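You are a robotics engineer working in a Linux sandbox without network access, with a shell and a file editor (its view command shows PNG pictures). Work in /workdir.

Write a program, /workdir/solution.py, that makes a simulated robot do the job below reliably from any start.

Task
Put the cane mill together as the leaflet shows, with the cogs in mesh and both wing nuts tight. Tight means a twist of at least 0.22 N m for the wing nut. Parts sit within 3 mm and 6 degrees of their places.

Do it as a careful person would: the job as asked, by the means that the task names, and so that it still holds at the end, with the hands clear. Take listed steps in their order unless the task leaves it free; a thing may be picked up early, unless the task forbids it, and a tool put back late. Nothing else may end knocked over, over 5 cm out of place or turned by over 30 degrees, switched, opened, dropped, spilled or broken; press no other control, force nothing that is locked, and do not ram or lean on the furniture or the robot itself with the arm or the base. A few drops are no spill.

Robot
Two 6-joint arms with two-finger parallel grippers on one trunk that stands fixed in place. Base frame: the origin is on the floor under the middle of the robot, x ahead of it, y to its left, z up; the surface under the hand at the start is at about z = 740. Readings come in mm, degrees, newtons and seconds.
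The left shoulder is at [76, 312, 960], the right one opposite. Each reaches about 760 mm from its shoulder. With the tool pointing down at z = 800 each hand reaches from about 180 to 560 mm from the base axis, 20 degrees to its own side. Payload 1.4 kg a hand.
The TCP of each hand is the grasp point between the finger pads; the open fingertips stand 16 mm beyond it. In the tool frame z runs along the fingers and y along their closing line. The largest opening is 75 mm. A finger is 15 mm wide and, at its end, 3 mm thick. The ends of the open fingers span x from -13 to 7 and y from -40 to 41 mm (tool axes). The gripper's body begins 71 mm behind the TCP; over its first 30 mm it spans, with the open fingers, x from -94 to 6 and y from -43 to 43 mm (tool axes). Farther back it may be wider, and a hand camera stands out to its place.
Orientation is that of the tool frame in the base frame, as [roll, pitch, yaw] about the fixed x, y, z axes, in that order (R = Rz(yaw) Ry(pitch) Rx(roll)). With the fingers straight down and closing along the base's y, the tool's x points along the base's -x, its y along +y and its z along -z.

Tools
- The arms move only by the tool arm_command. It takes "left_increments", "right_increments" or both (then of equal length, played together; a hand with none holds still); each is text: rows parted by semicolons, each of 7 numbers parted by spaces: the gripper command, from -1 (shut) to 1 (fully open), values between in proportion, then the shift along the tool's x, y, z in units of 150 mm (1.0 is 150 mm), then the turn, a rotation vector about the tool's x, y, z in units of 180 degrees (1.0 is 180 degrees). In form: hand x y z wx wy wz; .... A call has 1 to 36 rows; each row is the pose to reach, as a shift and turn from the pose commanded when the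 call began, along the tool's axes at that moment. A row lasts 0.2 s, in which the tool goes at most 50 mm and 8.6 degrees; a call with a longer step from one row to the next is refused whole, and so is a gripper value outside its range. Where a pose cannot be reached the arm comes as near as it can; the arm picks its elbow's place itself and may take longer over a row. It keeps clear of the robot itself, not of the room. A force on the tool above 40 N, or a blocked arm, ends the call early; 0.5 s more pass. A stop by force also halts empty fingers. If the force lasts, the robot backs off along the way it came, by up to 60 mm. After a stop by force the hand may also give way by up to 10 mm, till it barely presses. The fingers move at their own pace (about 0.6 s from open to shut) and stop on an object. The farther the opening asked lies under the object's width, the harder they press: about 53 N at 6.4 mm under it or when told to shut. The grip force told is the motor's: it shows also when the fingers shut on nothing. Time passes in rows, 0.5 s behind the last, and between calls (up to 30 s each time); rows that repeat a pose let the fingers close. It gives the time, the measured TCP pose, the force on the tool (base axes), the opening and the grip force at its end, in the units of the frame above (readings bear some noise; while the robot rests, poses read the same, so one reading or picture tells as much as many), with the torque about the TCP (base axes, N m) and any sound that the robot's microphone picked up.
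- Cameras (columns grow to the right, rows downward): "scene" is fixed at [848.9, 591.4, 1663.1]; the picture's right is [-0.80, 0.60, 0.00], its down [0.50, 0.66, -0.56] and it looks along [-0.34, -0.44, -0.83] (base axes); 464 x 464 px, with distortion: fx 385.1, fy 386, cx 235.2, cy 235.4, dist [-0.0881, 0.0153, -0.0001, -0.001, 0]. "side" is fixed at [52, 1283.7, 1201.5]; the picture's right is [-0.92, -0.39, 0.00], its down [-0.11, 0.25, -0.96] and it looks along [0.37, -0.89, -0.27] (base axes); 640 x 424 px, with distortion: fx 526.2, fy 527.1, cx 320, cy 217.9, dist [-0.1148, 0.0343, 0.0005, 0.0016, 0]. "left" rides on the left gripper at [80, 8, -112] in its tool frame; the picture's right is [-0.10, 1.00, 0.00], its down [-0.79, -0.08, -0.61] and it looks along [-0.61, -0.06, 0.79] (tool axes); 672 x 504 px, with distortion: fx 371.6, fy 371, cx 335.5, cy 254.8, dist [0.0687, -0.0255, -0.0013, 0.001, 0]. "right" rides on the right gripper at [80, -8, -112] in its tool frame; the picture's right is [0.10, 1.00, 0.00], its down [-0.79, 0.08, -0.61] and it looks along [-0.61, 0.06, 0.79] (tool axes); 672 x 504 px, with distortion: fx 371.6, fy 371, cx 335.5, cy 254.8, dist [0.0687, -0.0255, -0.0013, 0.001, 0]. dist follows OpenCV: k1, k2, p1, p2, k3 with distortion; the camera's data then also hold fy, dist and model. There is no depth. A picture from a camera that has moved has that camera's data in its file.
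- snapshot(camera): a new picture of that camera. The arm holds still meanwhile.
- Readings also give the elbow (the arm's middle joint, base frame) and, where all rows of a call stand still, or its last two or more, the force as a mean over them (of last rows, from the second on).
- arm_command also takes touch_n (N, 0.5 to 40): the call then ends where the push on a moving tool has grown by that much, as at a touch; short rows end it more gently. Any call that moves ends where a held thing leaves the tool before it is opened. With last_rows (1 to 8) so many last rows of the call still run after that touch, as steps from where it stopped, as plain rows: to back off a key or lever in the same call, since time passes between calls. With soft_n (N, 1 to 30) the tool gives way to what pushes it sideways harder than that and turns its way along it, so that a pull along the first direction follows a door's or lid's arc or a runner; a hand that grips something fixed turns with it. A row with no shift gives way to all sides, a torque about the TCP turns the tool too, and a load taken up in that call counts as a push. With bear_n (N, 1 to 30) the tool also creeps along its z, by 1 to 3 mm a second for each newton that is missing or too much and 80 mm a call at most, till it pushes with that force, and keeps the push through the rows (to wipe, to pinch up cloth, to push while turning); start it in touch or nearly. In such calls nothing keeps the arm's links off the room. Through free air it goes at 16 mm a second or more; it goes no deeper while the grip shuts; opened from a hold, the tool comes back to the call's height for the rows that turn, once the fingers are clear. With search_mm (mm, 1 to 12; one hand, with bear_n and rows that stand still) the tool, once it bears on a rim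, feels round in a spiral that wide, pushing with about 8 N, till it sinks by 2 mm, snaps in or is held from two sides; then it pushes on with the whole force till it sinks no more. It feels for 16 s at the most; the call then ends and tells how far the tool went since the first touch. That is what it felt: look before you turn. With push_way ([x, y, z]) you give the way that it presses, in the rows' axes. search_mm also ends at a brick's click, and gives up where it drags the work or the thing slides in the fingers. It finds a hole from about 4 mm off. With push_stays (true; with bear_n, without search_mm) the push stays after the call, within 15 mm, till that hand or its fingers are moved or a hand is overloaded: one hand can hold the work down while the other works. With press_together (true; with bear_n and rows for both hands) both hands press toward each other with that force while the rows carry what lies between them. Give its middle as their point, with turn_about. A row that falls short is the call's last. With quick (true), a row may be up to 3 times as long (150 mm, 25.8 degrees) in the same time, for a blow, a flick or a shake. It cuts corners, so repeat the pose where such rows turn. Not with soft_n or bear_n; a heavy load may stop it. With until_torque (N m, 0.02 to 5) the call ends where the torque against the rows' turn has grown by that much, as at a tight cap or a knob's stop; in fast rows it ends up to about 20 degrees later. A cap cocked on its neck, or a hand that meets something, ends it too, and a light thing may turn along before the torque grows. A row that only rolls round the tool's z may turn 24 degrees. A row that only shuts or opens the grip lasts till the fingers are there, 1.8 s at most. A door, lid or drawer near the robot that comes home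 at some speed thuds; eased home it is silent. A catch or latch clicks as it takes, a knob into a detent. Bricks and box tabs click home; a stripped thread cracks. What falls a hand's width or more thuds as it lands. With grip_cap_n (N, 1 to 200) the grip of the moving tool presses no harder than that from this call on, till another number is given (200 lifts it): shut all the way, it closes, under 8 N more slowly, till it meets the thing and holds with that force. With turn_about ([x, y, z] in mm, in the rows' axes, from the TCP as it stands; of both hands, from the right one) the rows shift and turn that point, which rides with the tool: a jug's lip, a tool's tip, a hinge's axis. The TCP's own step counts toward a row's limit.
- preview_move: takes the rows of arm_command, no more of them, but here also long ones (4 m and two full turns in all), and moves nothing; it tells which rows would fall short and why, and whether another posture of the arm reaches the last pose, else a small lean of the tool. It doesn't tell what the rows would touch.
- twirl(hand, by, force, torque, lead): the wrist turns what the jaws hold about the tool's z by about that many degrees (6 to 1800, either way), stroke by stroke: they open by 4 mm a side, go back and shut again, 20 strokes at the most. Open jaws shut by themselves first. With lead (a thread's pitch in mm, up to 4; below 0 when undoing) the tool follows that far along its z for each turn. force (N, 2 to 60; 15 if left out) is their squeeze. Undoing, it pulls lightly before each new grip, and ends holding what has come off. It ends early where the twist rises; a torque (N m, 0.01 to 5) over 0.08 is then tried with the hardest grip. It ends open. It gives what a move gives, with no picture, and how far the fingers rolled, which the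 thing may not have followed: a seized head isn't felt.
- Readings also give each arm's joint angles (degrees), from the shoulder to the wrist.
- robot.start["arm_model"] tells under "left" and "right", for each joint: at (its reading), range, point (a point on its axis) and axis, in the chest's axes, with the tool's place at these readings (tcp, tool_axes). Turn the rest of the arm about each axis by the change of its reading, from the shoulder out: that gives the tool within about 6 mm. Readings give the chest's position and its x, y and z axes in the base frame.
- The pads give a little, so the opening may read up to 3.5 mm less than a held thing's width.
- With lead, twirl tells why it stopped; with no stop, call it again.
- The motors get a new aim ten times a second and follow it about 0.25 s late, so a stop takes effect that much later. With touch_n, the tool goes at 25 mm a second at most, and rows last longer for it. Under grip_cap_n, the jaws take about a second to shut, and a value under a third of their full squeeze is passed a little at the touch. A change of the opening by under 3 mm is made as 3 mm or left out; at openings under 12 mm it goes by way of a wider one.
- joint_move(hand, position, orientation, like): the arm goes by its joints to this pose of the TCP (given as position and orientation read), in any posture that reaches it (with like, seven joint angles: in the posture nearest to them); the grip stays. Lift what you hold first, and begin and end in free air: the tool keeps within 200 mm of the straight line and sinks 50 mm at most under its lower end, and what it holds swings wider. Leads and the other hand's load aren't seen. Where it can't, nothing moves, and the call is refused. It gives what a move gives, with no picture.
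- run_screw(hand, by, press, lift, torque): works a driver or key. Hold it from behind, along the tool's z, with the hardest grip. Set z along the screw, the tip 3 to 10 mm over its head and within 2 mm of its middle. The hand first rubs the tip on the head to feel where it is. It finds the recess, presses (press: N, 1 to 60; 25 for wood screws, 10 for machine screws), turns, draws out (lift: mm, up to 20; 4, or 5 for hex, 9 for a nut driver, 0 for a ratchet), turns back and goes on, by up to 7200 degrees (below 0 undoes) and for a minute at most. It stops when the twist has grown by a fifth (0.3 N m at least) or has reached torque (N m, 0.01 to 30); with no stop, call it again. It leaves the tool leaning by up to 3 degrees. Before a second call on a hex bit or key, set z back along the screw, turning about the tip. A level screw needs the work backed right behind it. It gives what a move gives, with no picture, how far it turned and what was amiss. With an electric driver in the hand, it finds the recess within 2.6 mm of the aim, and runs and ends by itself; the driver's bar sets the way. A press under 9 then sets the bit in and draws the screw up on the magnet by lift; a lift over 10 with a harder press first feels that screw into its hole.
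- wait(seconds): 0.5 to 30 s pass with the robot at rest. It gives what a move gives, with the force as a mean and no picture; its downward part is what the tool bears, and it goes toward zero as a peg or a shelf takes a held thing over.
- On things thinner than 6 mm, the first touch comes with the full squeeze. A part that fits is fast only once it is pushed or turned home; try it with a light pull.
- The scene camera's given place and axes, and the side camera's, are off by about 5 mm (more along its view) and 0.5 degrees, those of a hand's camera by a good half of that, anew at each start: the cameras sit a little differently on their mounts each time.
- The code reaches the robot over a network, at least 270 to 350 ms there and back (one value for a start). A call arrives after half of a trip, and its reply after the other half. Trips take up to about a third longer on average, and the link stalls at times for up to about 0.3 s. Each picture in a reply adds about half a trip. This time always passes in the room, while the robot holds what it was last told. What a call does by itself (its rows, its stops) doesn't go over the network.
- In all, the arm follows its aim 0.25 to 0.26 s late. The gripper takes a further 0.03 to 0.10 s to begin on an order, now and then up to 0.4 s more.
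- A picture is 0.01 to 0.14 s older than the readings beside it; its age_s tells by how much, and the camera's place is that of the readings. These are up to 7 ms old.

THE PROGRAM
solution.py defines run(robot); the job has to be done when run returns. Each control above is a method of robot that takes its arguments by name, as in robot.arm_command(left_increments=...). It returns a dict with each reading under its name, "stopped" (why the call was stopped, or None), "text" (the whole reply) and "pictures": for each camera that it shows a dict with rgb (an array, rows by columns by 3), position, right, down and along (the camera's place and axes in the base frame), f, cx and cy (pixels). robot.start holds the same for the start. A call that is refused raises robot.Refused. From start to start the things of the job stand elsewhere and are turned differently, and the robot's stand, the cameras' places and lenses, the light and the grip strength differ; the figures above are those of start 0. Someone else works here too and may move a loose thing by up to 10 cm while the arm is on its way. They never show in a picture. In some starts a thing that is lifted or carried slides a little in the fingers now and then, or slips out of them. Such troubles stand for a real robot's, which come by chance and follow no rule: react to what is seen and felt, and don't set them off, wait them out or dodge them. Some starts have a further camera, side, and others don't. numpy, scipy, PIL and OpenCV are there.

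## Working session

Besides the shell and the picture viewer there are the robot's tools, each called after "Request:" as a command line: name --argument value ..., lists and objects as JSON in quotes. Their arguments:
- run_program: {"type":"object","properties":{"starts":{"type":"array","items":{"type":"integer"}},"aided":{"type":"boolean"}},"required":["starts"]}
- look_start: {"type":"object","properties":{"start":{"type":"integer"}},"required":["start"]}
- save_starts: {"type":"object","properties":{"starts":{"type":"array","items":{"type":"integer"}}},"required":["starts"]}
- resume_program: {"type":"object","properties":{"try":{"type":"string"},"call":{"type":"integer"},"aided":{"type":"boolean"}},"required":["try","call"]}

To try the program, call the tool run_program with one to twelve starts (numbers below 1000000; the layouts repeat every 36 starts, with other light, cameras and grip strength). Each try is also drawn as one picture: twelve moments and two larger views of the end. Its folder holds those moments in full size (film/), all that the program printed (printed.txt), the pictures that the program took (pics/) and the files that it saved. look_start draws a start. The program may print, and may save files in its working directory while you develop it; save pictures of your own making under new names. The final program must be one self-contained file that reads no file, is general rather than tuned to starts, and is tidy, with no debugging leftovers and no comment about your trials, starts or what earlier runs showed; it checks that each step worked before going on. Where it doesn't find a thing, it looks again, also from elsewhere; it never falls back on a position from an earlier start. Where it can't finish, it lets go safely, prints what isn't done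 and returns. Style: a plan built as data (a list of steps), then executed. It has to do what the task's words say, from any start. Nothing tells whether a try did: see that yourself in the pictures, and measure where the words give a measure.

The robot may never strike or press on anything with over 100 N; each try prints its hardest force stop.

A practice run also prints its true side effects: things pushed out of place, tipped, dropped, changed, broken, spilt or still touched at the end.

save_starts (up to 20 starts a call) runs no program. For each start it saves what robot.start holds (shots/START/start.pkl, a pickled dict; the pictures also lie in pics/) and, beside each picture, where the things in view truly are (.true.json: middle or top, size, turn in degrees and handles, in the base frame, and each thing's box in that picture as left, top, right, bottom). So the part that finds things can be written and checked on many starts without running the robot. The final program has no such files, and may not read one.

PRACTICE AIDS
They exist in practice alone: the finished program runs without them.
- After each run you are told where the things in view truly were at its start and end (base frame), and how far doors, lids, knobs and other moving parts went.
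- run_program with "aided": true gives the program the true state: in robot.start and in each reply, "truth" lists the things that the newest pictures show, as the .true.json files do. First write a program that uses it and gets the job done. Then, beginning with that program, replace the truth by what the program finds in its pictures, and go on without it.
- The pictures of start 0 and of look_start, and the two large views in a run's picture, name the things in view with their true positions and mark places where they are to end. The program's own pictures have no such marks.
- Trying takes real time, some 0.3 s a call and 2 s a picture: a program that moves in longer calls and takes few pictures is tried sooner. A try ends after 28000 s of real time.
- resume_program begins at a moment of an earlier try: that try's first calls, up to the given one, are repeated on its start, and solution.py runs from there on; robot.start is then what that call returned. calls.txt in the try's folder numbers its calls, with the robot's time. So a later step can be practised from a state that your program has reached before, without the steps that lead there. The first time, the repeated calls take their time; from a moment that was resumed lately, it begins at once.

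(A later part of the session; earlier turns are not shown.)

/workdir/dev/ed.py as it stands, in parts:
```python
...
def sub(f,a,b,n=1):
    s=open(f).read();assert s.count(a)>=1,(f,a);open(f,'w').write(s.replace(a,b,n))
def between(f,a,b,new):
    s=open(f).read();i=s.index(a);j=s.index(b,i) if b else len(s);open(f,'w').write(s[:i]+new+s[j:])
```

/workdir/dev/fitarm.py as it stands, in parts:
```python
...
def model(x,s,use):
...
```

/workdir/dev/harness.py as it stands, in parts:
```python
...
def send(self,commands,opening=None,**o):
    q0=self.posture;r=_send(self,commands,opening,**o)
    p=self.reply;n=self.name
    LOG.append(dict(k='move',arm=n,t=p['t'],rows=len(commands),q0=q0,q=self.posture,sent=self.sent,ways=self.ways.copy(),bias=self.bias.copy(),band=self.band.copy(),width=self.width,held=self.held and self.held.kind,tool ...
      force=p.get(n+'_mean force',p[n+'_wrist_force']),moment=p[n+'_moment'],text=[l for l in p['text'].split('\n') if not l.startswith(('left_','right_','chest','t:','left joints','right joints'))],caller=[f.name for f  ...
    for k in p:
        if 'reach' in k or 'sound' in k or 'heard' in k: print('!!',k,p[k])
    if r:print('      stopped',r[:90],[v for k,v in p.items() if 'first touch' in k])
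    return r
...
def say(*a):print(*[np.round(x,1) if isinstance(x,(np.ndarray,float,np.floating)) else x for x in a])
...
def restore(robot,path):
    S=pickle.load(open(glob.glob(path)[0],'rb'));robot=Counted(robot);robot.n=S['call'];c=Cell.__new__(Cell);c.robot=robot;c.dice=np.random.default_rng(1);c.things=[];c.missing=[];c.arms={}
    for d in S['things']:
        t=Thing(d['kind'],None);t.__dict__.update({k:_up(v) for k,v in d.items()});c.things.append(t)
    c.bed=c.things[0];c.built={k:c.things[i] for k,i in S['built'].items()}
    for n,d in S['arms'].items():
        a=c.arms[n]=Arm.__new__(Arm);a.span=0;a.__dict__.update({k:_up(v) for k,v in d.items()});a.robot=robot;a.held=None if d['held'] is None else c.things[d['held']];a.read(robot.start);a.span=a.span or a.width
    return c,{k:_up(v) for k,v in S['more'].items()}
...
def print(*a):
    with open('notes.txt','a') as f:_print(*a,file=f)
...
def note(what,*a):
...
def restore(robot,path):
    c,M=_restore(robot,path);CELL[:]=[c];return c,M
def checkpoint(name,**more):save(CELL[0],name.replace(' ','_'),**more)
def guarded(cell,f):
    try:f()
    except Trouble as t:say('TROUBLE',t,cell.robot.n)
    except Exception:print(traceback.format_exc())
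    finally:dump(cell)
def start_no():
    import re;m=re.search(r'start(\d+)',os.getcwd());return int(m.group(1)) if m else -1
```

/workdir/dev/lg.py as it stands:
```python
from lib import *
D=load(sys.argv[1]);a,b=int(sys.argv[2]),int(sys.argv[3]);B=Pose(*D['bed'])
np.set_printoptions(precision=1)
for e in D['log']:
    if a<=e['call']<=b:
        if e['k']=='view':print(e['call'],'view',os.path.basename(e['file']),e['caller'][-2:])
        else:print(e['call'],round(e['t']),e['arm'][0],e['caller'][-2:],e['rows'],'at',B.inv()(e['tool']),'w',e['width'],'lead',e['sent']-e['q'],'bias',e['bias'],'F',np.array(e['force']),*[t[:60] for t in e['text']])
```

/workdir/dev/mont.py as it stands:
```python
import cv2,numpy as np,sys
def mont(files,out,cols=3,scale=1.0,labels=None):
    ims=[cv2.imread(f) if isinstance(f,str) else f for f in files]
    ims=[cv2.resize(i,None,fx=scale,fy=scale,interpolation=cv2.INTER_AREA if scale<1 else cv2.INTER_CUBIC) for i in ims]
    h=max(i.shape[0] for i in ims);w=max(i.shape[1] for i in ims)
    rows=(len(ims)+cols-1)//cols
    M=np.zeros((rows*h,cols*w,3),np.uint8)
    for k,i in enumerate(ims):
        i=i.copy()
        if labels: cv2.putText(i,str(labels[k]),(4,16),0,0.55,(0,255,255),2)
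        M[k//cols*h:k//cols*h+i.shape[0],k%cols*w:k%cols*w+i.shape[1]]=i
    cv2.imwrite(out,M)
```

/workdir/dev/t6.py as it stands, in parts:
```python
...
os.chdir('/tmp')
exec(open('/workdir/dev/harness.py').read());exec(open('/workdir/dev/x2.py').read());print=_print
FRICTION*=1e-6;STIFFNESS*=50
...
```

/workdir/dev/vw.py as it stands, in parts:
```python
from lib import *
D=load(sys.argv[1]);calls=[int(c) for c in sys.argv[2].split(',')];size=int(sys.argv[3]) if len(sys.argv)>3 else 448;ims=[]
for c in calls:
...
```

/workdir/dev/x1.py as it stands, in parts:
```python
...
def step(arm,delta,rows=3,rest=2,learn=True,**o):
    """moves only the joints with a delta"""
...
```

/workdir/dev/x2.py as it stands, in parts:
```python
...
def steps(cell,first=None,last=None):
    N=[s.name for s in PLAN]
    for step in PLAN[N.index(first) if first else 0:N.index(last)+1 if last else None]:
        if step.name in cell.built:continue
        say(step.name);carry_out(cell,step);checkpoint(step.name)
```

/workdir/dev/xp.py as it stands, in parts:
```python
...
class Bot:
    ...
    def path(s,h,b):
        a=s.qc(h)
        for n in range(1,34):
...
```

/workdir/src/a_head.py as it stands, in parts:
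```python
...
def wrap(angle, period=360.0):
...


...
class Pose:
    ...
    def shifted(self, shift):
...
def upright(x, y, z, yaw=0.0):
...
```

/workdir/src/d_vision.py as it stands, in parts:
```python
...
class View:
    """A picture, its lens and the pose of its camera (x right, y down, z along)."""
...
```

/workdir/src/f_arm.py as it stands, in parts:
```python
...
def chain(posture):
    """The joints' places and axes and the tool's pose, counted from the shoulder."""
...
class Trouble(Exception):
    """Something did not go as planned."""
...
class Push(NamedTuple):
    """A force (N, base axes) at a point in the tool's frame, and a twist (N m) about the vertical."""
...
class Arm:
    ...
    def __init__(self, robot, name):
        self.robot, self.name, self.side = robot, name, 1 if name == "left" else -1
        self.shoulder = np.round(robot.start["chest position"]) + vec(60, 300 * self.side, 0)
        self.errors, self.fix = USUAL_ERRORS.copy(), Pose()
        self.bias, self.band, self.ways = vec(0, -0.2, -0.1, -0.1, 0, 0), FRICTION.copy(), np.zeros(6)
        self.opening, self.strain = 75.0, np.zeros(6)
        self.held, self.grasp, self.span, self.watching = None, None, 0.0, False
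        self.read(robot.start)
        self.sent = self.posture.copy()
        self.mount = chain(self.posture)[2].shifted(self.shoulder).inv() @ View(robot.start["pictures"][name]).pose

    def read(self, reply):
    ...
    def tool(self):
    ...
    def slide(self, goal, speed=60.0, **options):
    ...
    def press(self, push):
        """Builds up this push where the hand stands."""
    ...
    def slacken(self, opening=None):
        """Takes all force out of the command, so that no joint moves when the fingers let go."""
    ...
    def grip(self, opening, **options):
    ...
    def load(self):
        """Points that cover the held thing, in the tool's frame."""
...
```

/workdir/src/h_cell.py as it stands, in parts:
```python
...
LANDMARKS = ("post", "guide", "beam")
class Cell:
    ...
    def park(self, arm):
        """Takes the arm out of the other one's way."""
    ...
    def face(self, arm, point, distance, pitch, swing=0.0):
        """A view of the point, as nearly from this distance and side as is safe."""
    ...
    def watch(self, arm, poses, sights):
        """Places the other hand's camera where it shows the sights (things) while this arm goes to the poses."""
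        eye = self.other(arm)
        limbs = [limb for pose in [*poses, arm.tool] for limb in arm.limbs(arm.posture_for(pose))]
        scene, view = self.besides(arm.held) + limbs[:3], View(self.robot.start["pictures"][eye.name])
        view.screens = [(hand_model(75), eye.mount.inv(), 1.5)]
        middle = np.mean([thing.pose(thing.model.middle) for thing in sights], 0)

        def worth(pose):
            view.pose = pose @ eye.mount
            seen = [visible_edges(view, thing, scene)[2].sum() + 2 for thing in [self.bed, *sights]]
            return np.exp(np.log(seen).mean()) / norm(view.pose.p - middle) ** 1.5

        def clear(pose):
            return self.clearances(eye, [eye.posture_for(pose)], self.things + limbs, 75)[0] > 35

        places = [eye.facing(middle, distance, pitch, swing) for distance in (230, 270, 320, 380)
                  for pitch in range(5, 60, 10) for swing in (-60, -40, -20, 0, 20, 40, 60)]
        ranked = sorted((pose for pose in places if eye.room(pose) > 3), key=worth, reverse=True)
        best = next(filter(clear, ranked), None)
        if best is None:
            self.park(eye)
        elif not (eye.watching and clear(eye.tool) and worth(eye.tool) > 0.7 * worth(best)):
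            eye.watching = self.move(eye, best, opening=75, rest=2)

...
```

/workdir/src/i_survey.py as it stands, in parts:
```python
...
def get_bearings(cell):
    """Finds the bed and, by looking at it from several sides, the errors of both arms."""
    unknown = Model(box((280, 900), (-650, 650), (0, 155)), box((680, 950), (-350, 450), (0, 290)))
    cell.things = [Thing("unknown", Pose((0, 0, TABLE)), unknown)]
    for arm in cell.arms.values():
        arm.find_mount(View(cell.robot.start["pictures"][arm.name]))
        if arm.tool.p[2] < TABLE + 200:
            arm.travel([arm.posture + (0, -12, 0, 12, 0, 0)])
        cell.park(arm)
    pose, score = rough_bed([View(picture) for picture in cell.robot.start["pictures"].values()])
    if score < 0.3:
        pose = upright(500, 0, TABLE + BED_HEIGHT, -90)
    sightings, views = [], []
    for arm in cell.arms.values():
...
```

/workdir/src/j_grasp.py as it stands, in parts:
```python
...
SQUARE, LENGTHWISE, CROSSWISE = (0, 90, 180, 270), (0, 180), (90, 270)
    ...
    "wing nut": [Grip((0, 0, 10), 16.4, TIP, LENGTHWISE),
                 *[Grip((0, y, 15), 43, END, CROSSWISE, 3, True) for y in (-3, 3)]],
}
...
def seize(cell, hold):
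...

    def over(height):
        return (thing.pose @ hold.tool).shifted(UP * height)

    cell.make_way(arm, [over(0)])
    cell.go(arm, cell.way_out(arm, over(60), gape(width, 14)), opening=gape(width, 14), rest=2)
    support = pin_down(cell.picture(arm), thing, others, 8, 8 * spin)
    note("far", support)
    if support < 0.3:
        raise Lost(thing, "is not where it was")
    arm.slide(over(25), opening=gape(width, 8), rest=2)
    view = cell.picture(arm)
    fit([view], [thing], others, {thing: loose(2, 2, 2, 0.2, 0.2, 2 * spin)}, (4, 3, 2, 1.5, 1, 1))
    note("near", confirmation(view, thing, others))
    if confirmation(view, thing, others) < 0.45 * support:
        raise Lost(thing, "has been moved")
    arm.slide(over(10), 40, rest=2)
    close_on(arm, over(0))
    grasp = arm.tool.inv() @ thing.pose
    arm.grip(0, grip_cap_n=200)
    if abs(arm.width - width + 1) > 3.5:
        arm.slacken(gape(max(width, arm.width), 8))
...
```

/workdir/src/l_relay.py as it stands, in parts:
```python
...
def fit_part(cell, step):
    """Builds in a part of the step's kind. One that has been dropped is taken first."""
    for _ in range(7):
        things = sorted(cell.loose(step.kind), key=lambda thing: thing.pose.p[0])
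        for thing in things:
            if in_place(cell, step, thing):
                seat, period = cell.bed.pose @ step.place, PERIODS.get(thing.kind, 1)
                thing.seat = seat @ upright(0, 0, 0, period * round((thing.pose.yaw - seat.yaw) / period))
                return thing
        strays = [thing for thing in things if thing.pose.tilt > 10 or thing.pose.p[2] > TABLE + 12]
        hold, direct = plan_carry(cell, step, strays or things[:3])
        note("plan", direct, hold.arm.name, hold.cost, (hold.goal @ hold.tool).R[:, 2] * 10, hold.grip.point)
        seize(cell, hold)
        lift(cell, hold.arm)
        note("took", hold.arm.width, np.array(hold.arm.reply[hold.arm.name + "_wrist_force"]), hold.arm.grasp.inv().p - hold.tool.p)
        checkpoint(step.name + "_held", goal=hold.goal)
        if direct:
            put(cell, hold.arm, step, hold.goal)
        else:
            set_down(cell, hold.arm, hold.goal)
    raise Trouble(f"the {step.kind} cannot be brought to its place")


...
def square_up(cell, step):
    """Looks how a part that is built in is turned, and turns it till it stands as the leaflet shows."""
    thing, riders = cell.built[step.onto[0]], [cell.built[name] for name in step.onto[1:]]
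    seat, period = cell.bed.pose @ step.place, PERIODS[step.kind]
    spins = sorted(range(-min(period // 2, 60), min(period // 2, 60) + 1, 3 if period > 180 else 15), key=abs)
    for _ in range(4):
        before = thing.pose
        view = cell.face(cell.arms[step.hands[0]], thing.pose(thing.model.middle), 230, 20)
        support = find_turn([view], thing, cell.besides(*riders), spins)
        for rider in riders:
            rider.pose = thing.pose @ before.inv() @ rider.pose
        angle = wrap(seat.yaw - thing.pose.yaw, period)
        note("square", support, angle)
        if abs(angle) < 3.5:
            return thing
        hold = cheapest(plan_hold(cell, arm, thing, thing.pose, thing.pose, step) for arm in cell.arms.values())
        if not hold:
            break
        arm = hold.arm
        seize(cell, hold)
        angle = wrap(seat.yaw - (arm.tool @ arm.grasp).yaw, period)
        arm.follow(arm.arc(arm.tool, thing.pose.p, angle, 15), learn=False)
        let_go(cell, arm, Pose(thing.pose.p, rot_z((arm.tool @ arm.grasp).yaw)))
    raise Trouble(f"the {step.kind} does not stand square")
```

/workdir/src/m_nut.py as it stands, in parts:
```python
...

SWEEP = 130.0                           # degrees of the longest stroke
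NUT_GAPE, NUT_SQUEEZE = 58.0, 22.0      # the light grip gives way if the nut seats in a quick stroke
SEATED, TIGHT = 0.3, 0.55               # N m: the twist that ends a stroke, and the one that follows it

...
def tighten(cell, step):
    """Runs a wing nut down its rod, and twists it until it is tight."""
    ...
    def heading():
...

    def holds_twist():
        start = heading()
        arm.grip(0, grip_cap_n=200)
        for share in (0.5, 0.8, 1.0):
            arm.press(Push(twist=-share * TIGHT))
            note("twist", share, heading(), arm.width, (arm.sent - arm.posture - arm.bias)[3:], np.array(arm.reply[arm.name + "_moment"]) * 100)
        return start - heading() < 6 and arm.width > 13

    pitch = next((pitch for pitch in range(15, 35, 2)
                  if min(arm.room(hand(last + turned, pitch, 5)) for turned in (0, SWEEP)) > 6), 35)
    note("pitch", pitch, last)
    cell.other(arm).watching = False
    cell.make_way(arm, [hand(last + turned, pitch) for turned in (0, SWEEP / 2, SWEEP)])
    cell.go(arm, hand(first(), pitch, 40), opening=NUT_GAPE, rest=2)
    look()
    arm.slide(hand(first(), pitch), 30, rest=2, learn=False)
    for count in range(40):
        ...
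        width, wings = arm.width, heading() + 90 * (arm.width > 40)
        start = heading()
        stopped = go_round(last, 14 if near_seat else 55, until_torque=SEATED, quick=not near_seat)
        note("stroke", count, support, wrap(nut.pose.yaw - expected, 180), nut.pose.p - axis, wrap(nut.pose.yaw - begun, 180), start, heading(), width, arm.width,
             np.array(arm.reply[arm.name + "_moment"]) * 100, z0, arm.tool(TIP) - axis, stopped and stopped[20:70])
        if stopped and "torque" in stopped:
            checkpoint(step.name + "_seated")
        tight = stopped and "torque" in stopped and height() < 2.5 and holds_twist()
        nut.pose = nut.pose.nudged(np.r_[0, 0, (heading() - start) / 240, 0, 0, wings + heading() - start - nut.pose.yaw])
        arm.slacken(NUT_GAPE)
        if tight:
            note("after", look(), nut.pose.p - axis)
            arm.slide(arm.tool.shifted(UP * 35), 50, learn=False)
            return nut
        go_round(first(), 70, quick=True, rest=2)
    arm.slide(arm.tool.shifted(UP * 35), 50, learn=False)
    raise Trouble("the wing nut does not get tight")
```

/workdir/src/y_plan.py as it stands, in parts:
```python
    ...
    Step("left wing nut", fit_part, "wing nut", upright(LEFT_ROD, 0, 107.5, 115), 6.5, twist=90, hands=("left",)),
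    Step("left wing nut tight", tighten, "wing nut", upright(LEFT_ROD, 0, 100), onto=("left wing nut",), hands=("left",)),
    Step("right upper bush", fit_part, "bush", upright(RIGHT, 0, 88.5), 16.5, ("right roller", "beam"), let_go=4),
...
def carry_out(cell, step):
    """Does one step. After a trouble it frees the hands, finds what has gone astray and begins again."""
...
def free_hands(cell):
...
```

View /workdir/start0/pics/000_scene.png

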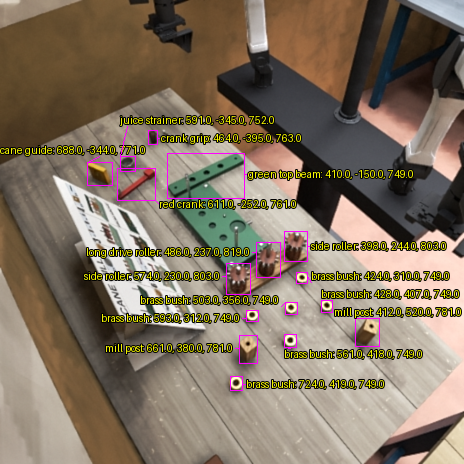

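```bash
cd /workdir/dev; python3 lg.py 026_start59 347 352 | cut -c1-200; python3 vw.py 026_start59 350,351,486,495 700
```

```text
347 802 r ['slide', 'follow'] 4 at [22.7  0.4 98.8] w 44.0 lead [-0.2  1.8  1.4 -1.   1.5 -0.6] bias [-0.  -0.2 -0.  -0.2 -0.1  0.1] F [0.1 0.  8.9]
348 804 r ['let_go', 'slacken'] 3 at [22.8 -0.6 95.7] w 63.8 lead [-0.1 -0.3 -0.4  0.1 -0.3 -0. ] bias [-0.  -0.2 -0.  -0.2 -0.1  0.1] F [-1.2 -0.3 -0.1]
349 806 r ['slide', 'follow'] 7 at [ 22.8  -0.  128. ] w 63.8 lead [-0.1 -1.8 -0.8  0.8 -0.3  0.1] bias [-0.  -0.2 -0.  -0.2 -0.1  0.1] F [-0.2  0.2 -1.1]
350 view 397_right.png ['look', 'picture']
351 view 398_left.png ['look', 'picture']
352 810 r ['slide', 'follow'] 4 at [ 23.7   1.9 143.2] w 63.8 lead [-0.1 -1.5 -1.2  1.1 -0.3  0. ] bias [-0.  -0.2 -0.  -0.2 -0.1  0.1] F [-0.5  0.5 -1.7]
```

View /workdir/dev/m0.png

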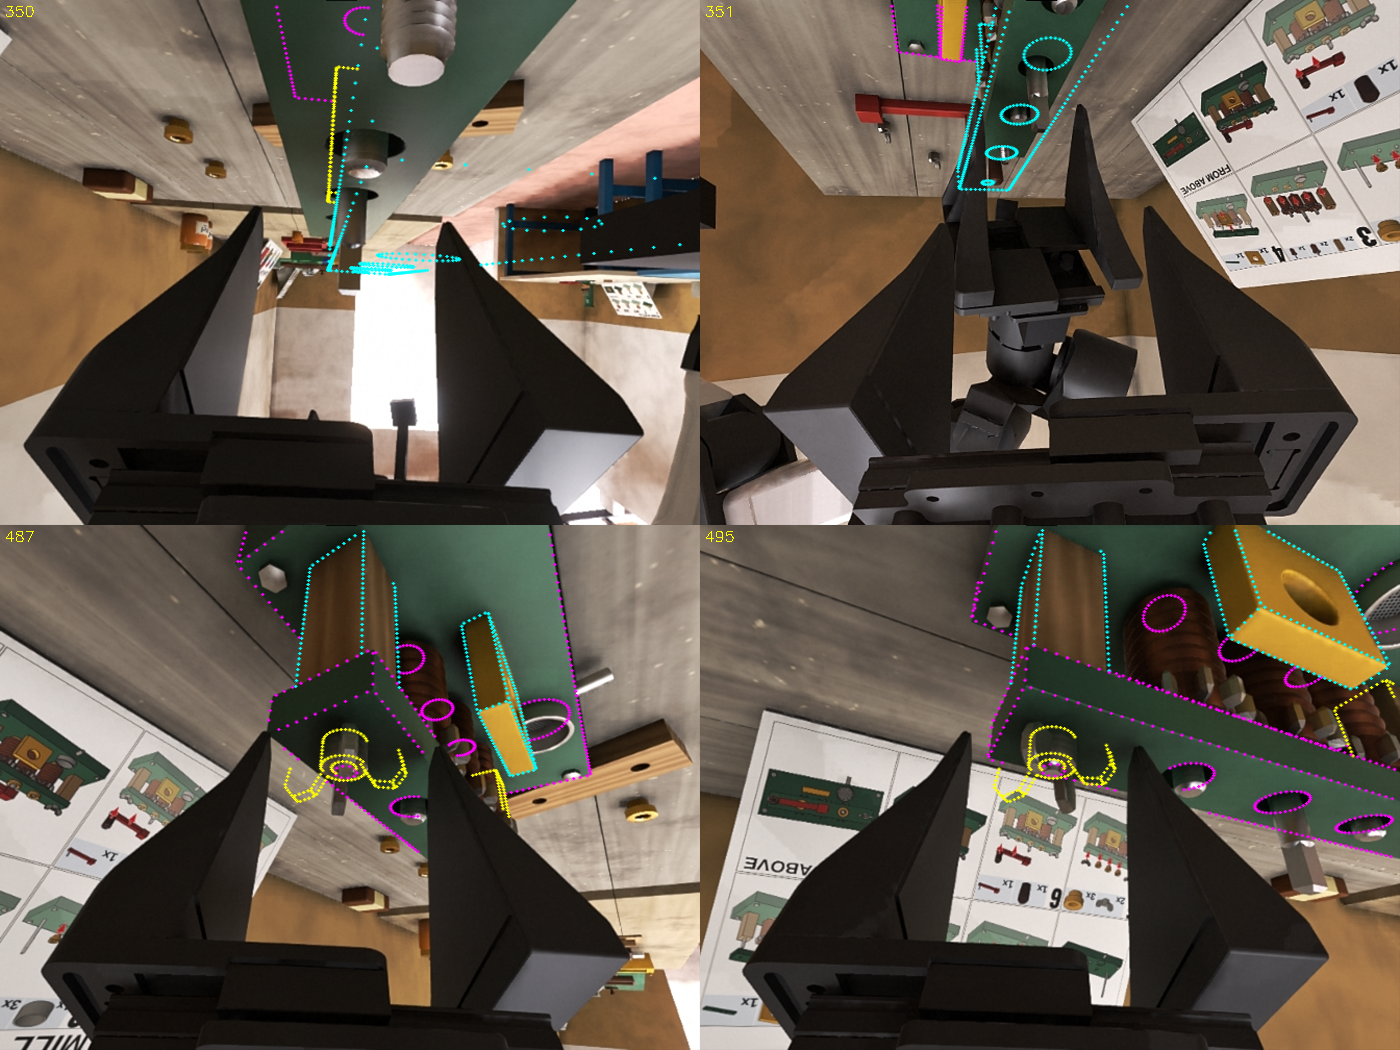

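```bash
cd /workdir/dev; cat > /tmp/e1.py <<'E'
import sys;sys.path.insert(0,'/workdir/dev')
from ed import *
sub('src/f_arm.py','''        self.mount = chain(self.posture)[2].shifted(self.shoulder).inv() @ View(robot.start["pictures"][name]).pose
''','''        self.first_picture = robot.start["pictures"][name]
        self.mount = chain(self.posture)[2].shifted(self.shoulder).inv() @ View(self.first_picture).pose
''')
sub('src/h_cell.py','View(self.robot.start["pictures"][eye.name])','View(eye.first_picture)')
sub('src/i_survey.py','View(cell.robot.start["pictures"][arm.name])','View(arm.first_picture)')
sub('dev/harness.py',"a.read(robot.start);","a.read(robot.start);a.first_picture=getattr(a,'first_picture',None) or json.load(open(os.path.dirname(glob.glob(path)[0])+f'/pics/000_{n}.json'))|{'rgb':np.zeros((504,672,3),np.uint8)};")
sub('src/j_grasp.py','END, CROSSWISE, 3, True) for y in (-3, 3)','END, CROSSWISE, 7, True) for y in (-3, 3)')
sub('src/l_relay.py','''                return thing
        strays''','''                if thing.kind in LANDMARKS:
                    thing.pose = upright(*(thing.pose.p + seat.p)[:2] / 2, seat.p[2], thing.pose.yaw)
                return thing
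        strays''')
sub('src/l_relay.py','''        if abs(angle) < 3.5:
            return thing
''','''        if support < 0.3:
            thing.pose = before
            continue
        if abs(angle) < 3:
            return thing
''')
sub('src/l_relay.py','''        for rider in riders:
            rider.pose = thing.pose @ before.inv() @ rider.pose
        angle = wrap(seat.yaw - thing.pose.yaw, period)
        note("square", support, angle)
        if support < 0.3:
            thing.pose = before
            continue
''','''        angle = wrap(seat.yaw - thing.pose.yaw, period)
        note("square", support, angle)
        if support < 0.3:
            thing.pose = before
            continue
        for rider in riders:
            rider.pose = thing.pose @ before.inv() @ rider.pose
''')
sub('src/l_relay.py','''    for _ in range(4):
        before = thing.pose
        view = cell.face(cell.arms[step.hands[0]], thing.pose(thing.model.middle), 230, 20)''','''    for swing in (0, 30, -30, 15, -15):
        before = thing.pose
        view = cell.face(cell.arms[step.hands[0]], thing.pose(thing.model.middle), 230, 20, swing)''')
between('src/m_nut.py','    def holds_twist():','    pitch = next(','''    def holds_twist():
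        start = heading()
        arm.grip(0, grip_cap_n=200)
        for twist in np.arange(0.3, 2.5 * TIGHT, 0.15):
            arm.press(Push(twist=-twist))
            note("twist", twist * 100, heading(), arm.width, (arm.sent - arm.posture - arm.bias)[3:], np.array(arm.reply[arm.name + "_moment"]) * 100, np.array(arm.reply[arm.name + "_wrist_force"]))
            if start - heading() > 12 or arm.width < 13:
                break
            if arm.reply[arm.name + "_moment"][2] > TIGHT:
                return True
        return False

''')
sub('src/m_nut.py','SEATED, TIGHT = 0.3, 0.55 ','SEATED, TIGHT = 0.3, 0.45 ')
sub('src/m_nut.py','(heading() - start) / 240','(heading() - start) * THREAD / 360')
sub('src/m_nut.py','SWEEP = 130.0                           # degrees of the longest stroke\n','SWEEP, THREAD = 130.0, 1.25             # degrees of the longest stroke; mm per turn\n')
sub('dev/harness.py',"        say(step.name);carry_out(cell,step);checkpoint(step.name)","""        say(step.name)
        try:carry_out(cell,step);checkpoint(step.name)
        except Exception:
            print(traceback.format_exc());FAILS.append(step.name)
            if len(FAILS)>2 or N.index(step.name)<13:raise
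            free_hands(cell)
FAILS=[]""")
E
python3 /tmp/e1.py; cat x2.py | head -40; cat t6.py; cat fake.py
```

```text
STEP={s.name:s for s in PLAN}
def steps(cell,first=None,last=None):
    N=[s.name for s in PLAN]
    for step in PLAN[N.index(first) if first else 0:N.index(last)+1 if last else None]:
        if step.name in cell.built:continue
        say(step.name);carry_out(cell,step);checkpoint(step.name)
from fake import *
os.chdir('/tmp')
exec(open('/workdir/dev/harness.py').read());exec(open('/workdir/dev/x2.py').read());print=_print
FRICTION*=1e-6;STIFFNESS*=50
c=Cell(Counted(Fake(4)));c.bed=Thing('bed',upright(520,40,774,-90));c.things=[c.bed]+truth(4)+[Thing('wing nut',upright(330,-300-60*k,740,50*k)) for k in (0,1)];L,R=c.arms.values()
for a in (L,R):a.bias*=0;c.go(a,Pose((370,400*a.side,970),aimed(0,5)))
import lib;lib.pin_down=lambda *a:1;lib.fit=lambda *a:0;lib.find_slide=lambda *a:0;lib.note=note;lib.checkpoint=checkpoint;lib.edge_support=lambda *a:(.7,99);lib.confirmation=lambda *a:.7;lib.search=lambda *a:0
_g=Arm.grip
def grip(s,o,**k):_g(s,W[0] if o==0 else o)
Arm.grip=grip;W=[0];_t=seize
def seize(c,h):W[0]=h.grip.width;_t(c,h)
lib.seize=seize
_f=Arm.follow
def follow(s,*a,**k):
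    r=_f(s,*a,**k)
    return 'x'*20+'torque' if 'until_torque' in k and not k['quick'] else r
Arm.follow=follow
Arm.press=lambda s,p:p.twist or s.sink(TIP,s.tool(TIP)[2]-4)
I=list(map(int,sys.argv[1:]))
for i,st in enumerate(PLAN[:max(I)+1]):
    if i in I:steps(c,st.name,st.name)
    elif st.work is fit_part:t=c.loose(st.kind)[0];t.seat=t.pose=c.bed.pose@st.place;c.built[st.name]=t
if 'crank' in c.built:
    c.built['crank'].pose=c.built['crank'].pose@upright(0,0,0,12);square_up(c,STEP['crank square'])
free_hands(c)
"""a kinematic stand-in for the robot, for dry runs"""
from lib import *
class Fake:
    class Refused(Exception):pass
    def __init__(s,n):
        s.start=pickle.load(open(f'/workdir/shots/{n}/start.pkl','rb'));s.r=dict(s.start);s.rows=0;s.calls=0
        s.cmd={h:Pose(s.r[h+'_position'],Rotation.from_euler('xyz',s.r[h+'_orientation'],degrees=True).as_matrix()) for h in('left','right')}
    def arm_command(s,**a):
        for h in s.cmd:
            if h+'_increments' in a:
                rows=np.array([r.split() for r in a[h+'_increments'].split(';')],float);s.rows+=len(rows);s.calls+=1
                P=[Pose(r[1:4]*150,turn(r[4:]*180)) for r in rows]
                for x,y in zip([Pose()]+P,P):
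                    d=y.minus(x)/(3 if a.get('quick') else 1);assert norm(d[:3])<50 and norm(d[3:])<8.6
                s.cmd[h]=s.cmd[h]@P[-1];s.r[h+'_position']=list(s.cmd[h].p);s.r[h+'_orientation']=Rotation.from_matrix(s.cmd[h].R).as_euler('xyz',degrees=True);s.r[h+'_width']=(rows[-1,0]+1)*37.5
        s.r.update(stopped=None,text='');return dict(s.r)
    def snapshot(s,camera): return dict(s.r)Traceback (most recent call last):
  File "/tmp/e1.py", line 60, in <module>
    sub('dev/harness.py',"        say(step.name);carry_out(cell,step);checkpoint(step.name)","""        say(step.name)
    ~~~^^^^^^^^^^^^^^^^^^^^^^^^^^^^^^^^^^^^^^^^^^^^^^^^^^^^^^^^^^^^^^^^^^^^^^^^^^^^^^^^^^^^^^^^^^^^^^^^^^^^^^^^^^^^^^^
            try:carry_out(cell,step);checkpoint(step.name)
            ^^^^^^^^^^^^^^^^^^^^^^^^^^^^^^^^^^^^^^^^^^^^^^
    ...<3 lines>...
                free_hands(cell)
                ^^^^^^^^^^^^^^^^
    FAILS=[]""")
    ^^^^^^^^^^^^
  File "/workdir/dev/ed.py", line 3, in sub
    s=open(f).read();assert s.count(a)>=1,(f,a);open(f,'w').write(s.replace(a,b,n))
                            ^^^^^^^^^^^^^
AssertionError: ('dev/harness.py', '        say(step.name);carry_out(cell,step);checkpoint(step.name)')
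```

```bash
cd /workdir; cat > dev/x2.py <<'E'
STEP={s.name:s for s in PLAN};FAILS=[]
def steps(cell,first=None,last=None):
    N=[s.name for s in PLAN]
    for step in PLAN[N.index(first) if first else 0:N.index(last)+1 if last else None]:
        if step.name in cell.built:continue
        say(step.name)
        try:carry_out(cell,step);checkpoint(step.name)
        except Exception:
            print(traceback.format_exc());FAILS.append(step.name)
            if len(FAILS)>2 or N.index(step.name)<13:raise
            free_hands(cell)
def strip_test(cell):
    global TIGHT,note
    TIGHT=1.5;n0=note;seen=[]
    def note(what,*a):
        n0(what,*a)
        if what=='twist':seen.append(1);print('      ',[l for l in cell.arms['left'].reply['text'].split('\n') if not l.startswith(('left_','right_','chest','t:','left joints','right joints'))])
        if what=='stroke' and seen:raise Trouble('test over')
    try:tighten(cell,STEP['left wing nut tight'])
    except Trouble as t:say(t)
    cell.arms['left'].slacken(58);cell.arms['left'].slide(cell.arms['left'].tool.shifted(UP*35),50,learn=False)
def finish(cell):
    free_hands(cell)
    for a in cell.arms.values():cell.park(a)
E
cat > solution.py <<'E'
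exec(open('/workdir/dev/lib.py').read());exec(open('/workdir/dev/harness.py').read());exec(open('/workdir/dev/x2.py').read())
def run(robot):
    cell,M=restore(robot,f'/workdir/runs/024_start{start_no()}/cp_guide.pkl')
    guarded(cell,lambda:(steps(cell,'beam'),strip_test(cell),finish(cell)))
E
cd dev; sed -i 's/^Arm.press=.*/Arm.press=lambda s,p:s.reply.update({s.name+"_moment":[0,0,-p.twist]}) if p.twist else s.sink(TIP,s.tool(TIP)[2]-4)/' t6.py; timeout 500 python3 t6.py 12 15 16 17 18 19 20 21 22 23 2>&1 | cut -c1-150 | grep -v stroke | tail -70; ls ../runs/024_start59/pics | head -5
```

```text
    184 0 took 28.0 [ 0.3 -0.5  1. ] [ 0.  -0.1  0.4]
    188 0 staged [ 0.  -0.  38.5] [ 0.  0. -0.] F [ 0.3 -0.5  1. ]
    191 0 looked [ 0.  -0.  26.5] [ 0.  0. -0.] F [ 0.3 -0.5  1. ] [0. 0. 0. 0. 0. 0.] [0. 0. 0. 0. 0. 0.]
    192 0 aimed 0.0 3.0 [ 0.9  1.2 27. ] [ 0.3 -0.2 -0. ] F [ 0.3 -0.5  1. ]
    193 0 sunk [-0.2 -0.3 13.6] [-0.9  0.6 -0. ] F [ 0.3 -0.5  1. ]
    194 0 pressed [-0.6 -0.8  9.6] [-1.2  0.9 -0. ] F [ 0.3 -0.5  1. ]
    195 0 home [-0.1 -0.2  0.6] [-0.1  0.  -0. ] F [ 0.3 -0.5  1. ]
    199 0 left [0. 0. 0. 0. 0. 0.] 0.7 0.6 0.6 0.6 0.6 0.6
middle upper bush
    199 0 plan True left 5.9 [ 4.3 -2.5 -8.7] 0.0 0.0 17.0
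    202 0 far 1
    204 0 near 0.7
    210 0 took 28.0 [ 0.3 -0.5  1. ] [-0.  -0.2  0.4]
    213 0 staged [ 0.  -0.  71.5] [ 0.  0. -0.] F [ 0.3 -0.5  1. ]
    216 0 looked [ 0.  -0.  59.5] [ 0.  0. -0.] F [ 0.3 -0.5  1. ] [0. 0. 0. 0. 0. 0.] [0. 0. 0. 0. 0. 0.]
    217 0 aimed 0.0 3.0 [ 0.4  0.8 59.8] [ 0.2 -0.1 -0. ] F [ 0.3 -0.5  1. ]
    218 0 sunk [-0.1 -0.2 46.5] [-1.1  0.6 -0. ] F [ 0.3 -0.5  1. ]
    219 0 pressed [-0.3 -0.5 42.5] [-1.5  0.9 -0. ] F [ 0.3 -0.5  1. ]
    220 0 home [-0.1 -0.2  0.6] [-0.1  0.  -0. ] F [ 0.3 -0.5  1. ]
    224 0 left [0. 0. 0. 0. 0. 0.] 0.7 0.6 0.6 0.6 0.6 0.6
left upper bush
    224 0 plan True left 5.1 [ 3.2 -1.2 -9.4] 0.0 0.0 17.0
    227 0 far 1
    229 0 near 0.7
    235 0 took 28.0 [ 0.3 -0.5  1. ] [-0.  -0.   0.4]
    238 0 staged [ 0.  -0.  38.5] [ 0.  0. -0.] F [ 0.3 -0.5  1. ]
    241 0 looked [ 0.  -0.  26.5] [ 0.  0. -0.] F [ 0.3 -0.5  1. ] [0. 0. 0. 0. 0. 0.] [0. 0. 0. 0. 0. 0.]
    242 0 aimed 0.0 3.0 [ 0.7  1.5 26.7] [ 0.3 -0.1 -0. ] F [ 0.3 -0.5  1. ]
    243 0 sunk [-0.2 -0.4 13.6] [-1.1  0.5 -0. ] F [ 0.3 -0.5  1. ]
    244 0 pressed [-0.4 -1.   9.6] [-1.5  0.7 -0. ] F [ 0.3 -0.5  1. ]
    245 0 home [-0.1 -0.2  0.7] [-0.  0. -0.] F [ 0.3 -0.5  1. ]
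    249 0 left [0. 0. 0. 0. 0. 0.] 0.7 0.6 0.6 0.6 0.6 0.6
crank
    249 0 plan False right 7.7 [  0.   0. -10.] 0.0 0.0 22.5
    251 0 far 1
    253 0 near 0.7
    259 0 took 26.0 [-0.2  0.8  0.1] [0.  0.1 0.3]
    263 0 down [ 0.  -0.1 -2.1] [-0. -0.  0.] F [-0.2  0.8  0.1]
    266 0 rests 1 [0. 0. 0. 0. 0. 0.]
    266 0 plan True left 9.4 [ 6.4 -0.  -7.7] 0.0 0.0 22.5
    270 0 far 1
    272 0 near 0.7
    278 0 took 26.0 [ 0.3 -0.5  1. ] [-0.  -0.2  0.4]
    282 0 staged [ 0.  0. 38.] [ 0. -0.  0.] F [ 0.3 -0.5  1. ]
    285 0 looked [ 0.1  0.1 26.3] [ 0. -0.  0.] F [ 0.3 -0.5  1. ] [0. 0. 0. 0. 0. 0.]
    286 0 aimed 0.1 0.0 [ 0.6  0.8 26.8] [ 0.2 -0.2  0. ] F [ 0.3 -0.5  1. ]
    287 0 sunk [-0.  -0.1 13.1] [-1.   0.7  0. ] F [ 0.3 -0.5  1. ]
    288 0 pressed [-0.3 -0.4  9.1] [-1.4  1.   0. ] F [ 0.3 -0.5  1. ]
    289 0 home [-0.1 -0.2 -2.3] [-0.1  0.  -0. ] F [ 0.3 -0.5  1. ]
    293 0 left [0. 0. 0. 0. 0. 0.] 0.7 0.6 0.6 0.6 0.6 0.6
crank square
    297 0 square 0.7 0.0
grip
    297 0 plan True right 4.9 [ 4.3  2.5 -8.7] 0.0 0.0 26.0
    299 0 far 1
    301 0 near 0.7
    307 0 took 25.0 [-0.2  0.8  0.1] [ 0.  -0.   0.4]
    311 0 staged [ 0.  0. 53.] [-0.  0. -0.] F [-0.2  0.8  0.1]
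    314 0 looked [ 0.  0. 41.] [-0.  0. -0.] F [-0.2  0.8  0.1] [0. 0. 0. 0. 0. 0.]
    314 0 aimed 0.4 0.0 [ 0.  0. 41.] [-0.  0. -0.] F [-0.2  0.8  0.1]
    315 0 sunk [ 0.2 -0.4 28. ] [-1.4 -0.6 -0. ] F [-0.2  0.8  0.1]
    316 0 pressed [ 0.3 -0.5 24. ] [-1.8 -0.8 -0. ] F [-0.2  0.8  0.1]
    317 0 home [ 0.1 -0.2 -2.3] [-0.1 -0.  -0. ] F [-0.2  0.8  0.1]
    321 0 left [0. 0. 0. 0. 0. 0.] 0.7 0.6 0.6 0.6 0.6 0.6
crank still square
    324 0 square 0.7 0.0
    326 0 square 0.7 -12.0
    328 0 far 1
    330 0 near 0.7
    339 0 square 0.7 0.0
000_left.json
000_left.png
000_right.json
000_right.png
000_scene.json
```

Request:
resume_program --try "024_start59" --call 313

```text
start 59: the program ran to its end; ended at 2360 s after 659 calls; force stops 0; side effects: none; picture: runs/027_start59/film.png
truly, at the start (base frame, mm): brass bush middle [408.0, 387.0, 749.0], turned -86.0 degrees; brass bush middle [490.0, 366.0, 749.0], turned -80.0 degrees; brass bush middle [692.0, 309.0, 749.0], turned -60.0 degrees; brass bush middle [398.0, 336.0, 749.0], turned -110.0 degrees; brass bush middle [424.0, 452.0, 749.0], turned -64.0 degrees; brass bush middle [689.0, 440.0, 749.0], turned -72.0 degrees; long drive roller middle [485.0, 240.0, 819.0], turned -72.0 degrees; side roller middle [401.0, 213.0, 803.0], turned -72.0 degrees; side roller middle [569.0, 268.0, 803.0], turned -72.0 degrees; mill post middle [497.0, 463.0, 781.0], turned -81.0 degrees; mill post middle [576.0, 485.0, 781.0], turned -65.0 degrees; green top beam middle [437.0, -145.0, 749.0], turned -7.0 degrees; cane guide middle [638.0, -237.0, 771.0], turned -74.0 degrees; juice strainer middle [573.0, -279.0, 752.0], turned -98.0 degrees; red crank middle [450.0, -248.0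, 761.0], turned 3.0 degrees; crank grip middle [571.0, -412.0, 763.0], turned -119.0 degrees
truly, at the end (base frame, mm): brass bush middle [692.0, 309.0, 749.0], turned -60.0 degrees; brass bush middle [520.0, -13.0, 873.0], turned -133.0 degrees; brass bush middle [743.0, 472.0, 753.0], turned 72.0 degrees; long drive roller middle [520.0, 41.0, 840.0], turned -91.0 degrees; side roller middle [519.0, 93.0, 824.0], turned -73.0 degrees; side roller middle [519.0, -13.0, 824.0], turned -104.0 degrees; mill post middle [520.0, -72.0, 815.0], turned -90.0 degrees; mill post middle [519.0, 152.0, 815.0], turned -90.0 degrees; green top beam middle [520.0, 39.0, 865.0], turned 90.0 degrees; cane guide middle [476.0, 14.0, 805.0], turned -90.0 degrees; juice strainer middle [465.0, 85.0, 776.0], turned -61.0 degrees; red crank middle [520.0, -17.0, 917.0], turned -90.0 degrees; crank grip middle [552.0, -393.0, 752.0], turned 172.0 degrees; wing nut middle [520.0, 152.0, 884.0], turned 145.0 degrees; wing nut middle [520.0, -72.0, 884.0], turned 31.0 degrees; roller holder middle [485.0, 240.0, 751.0], turned 18.0 degrees
```

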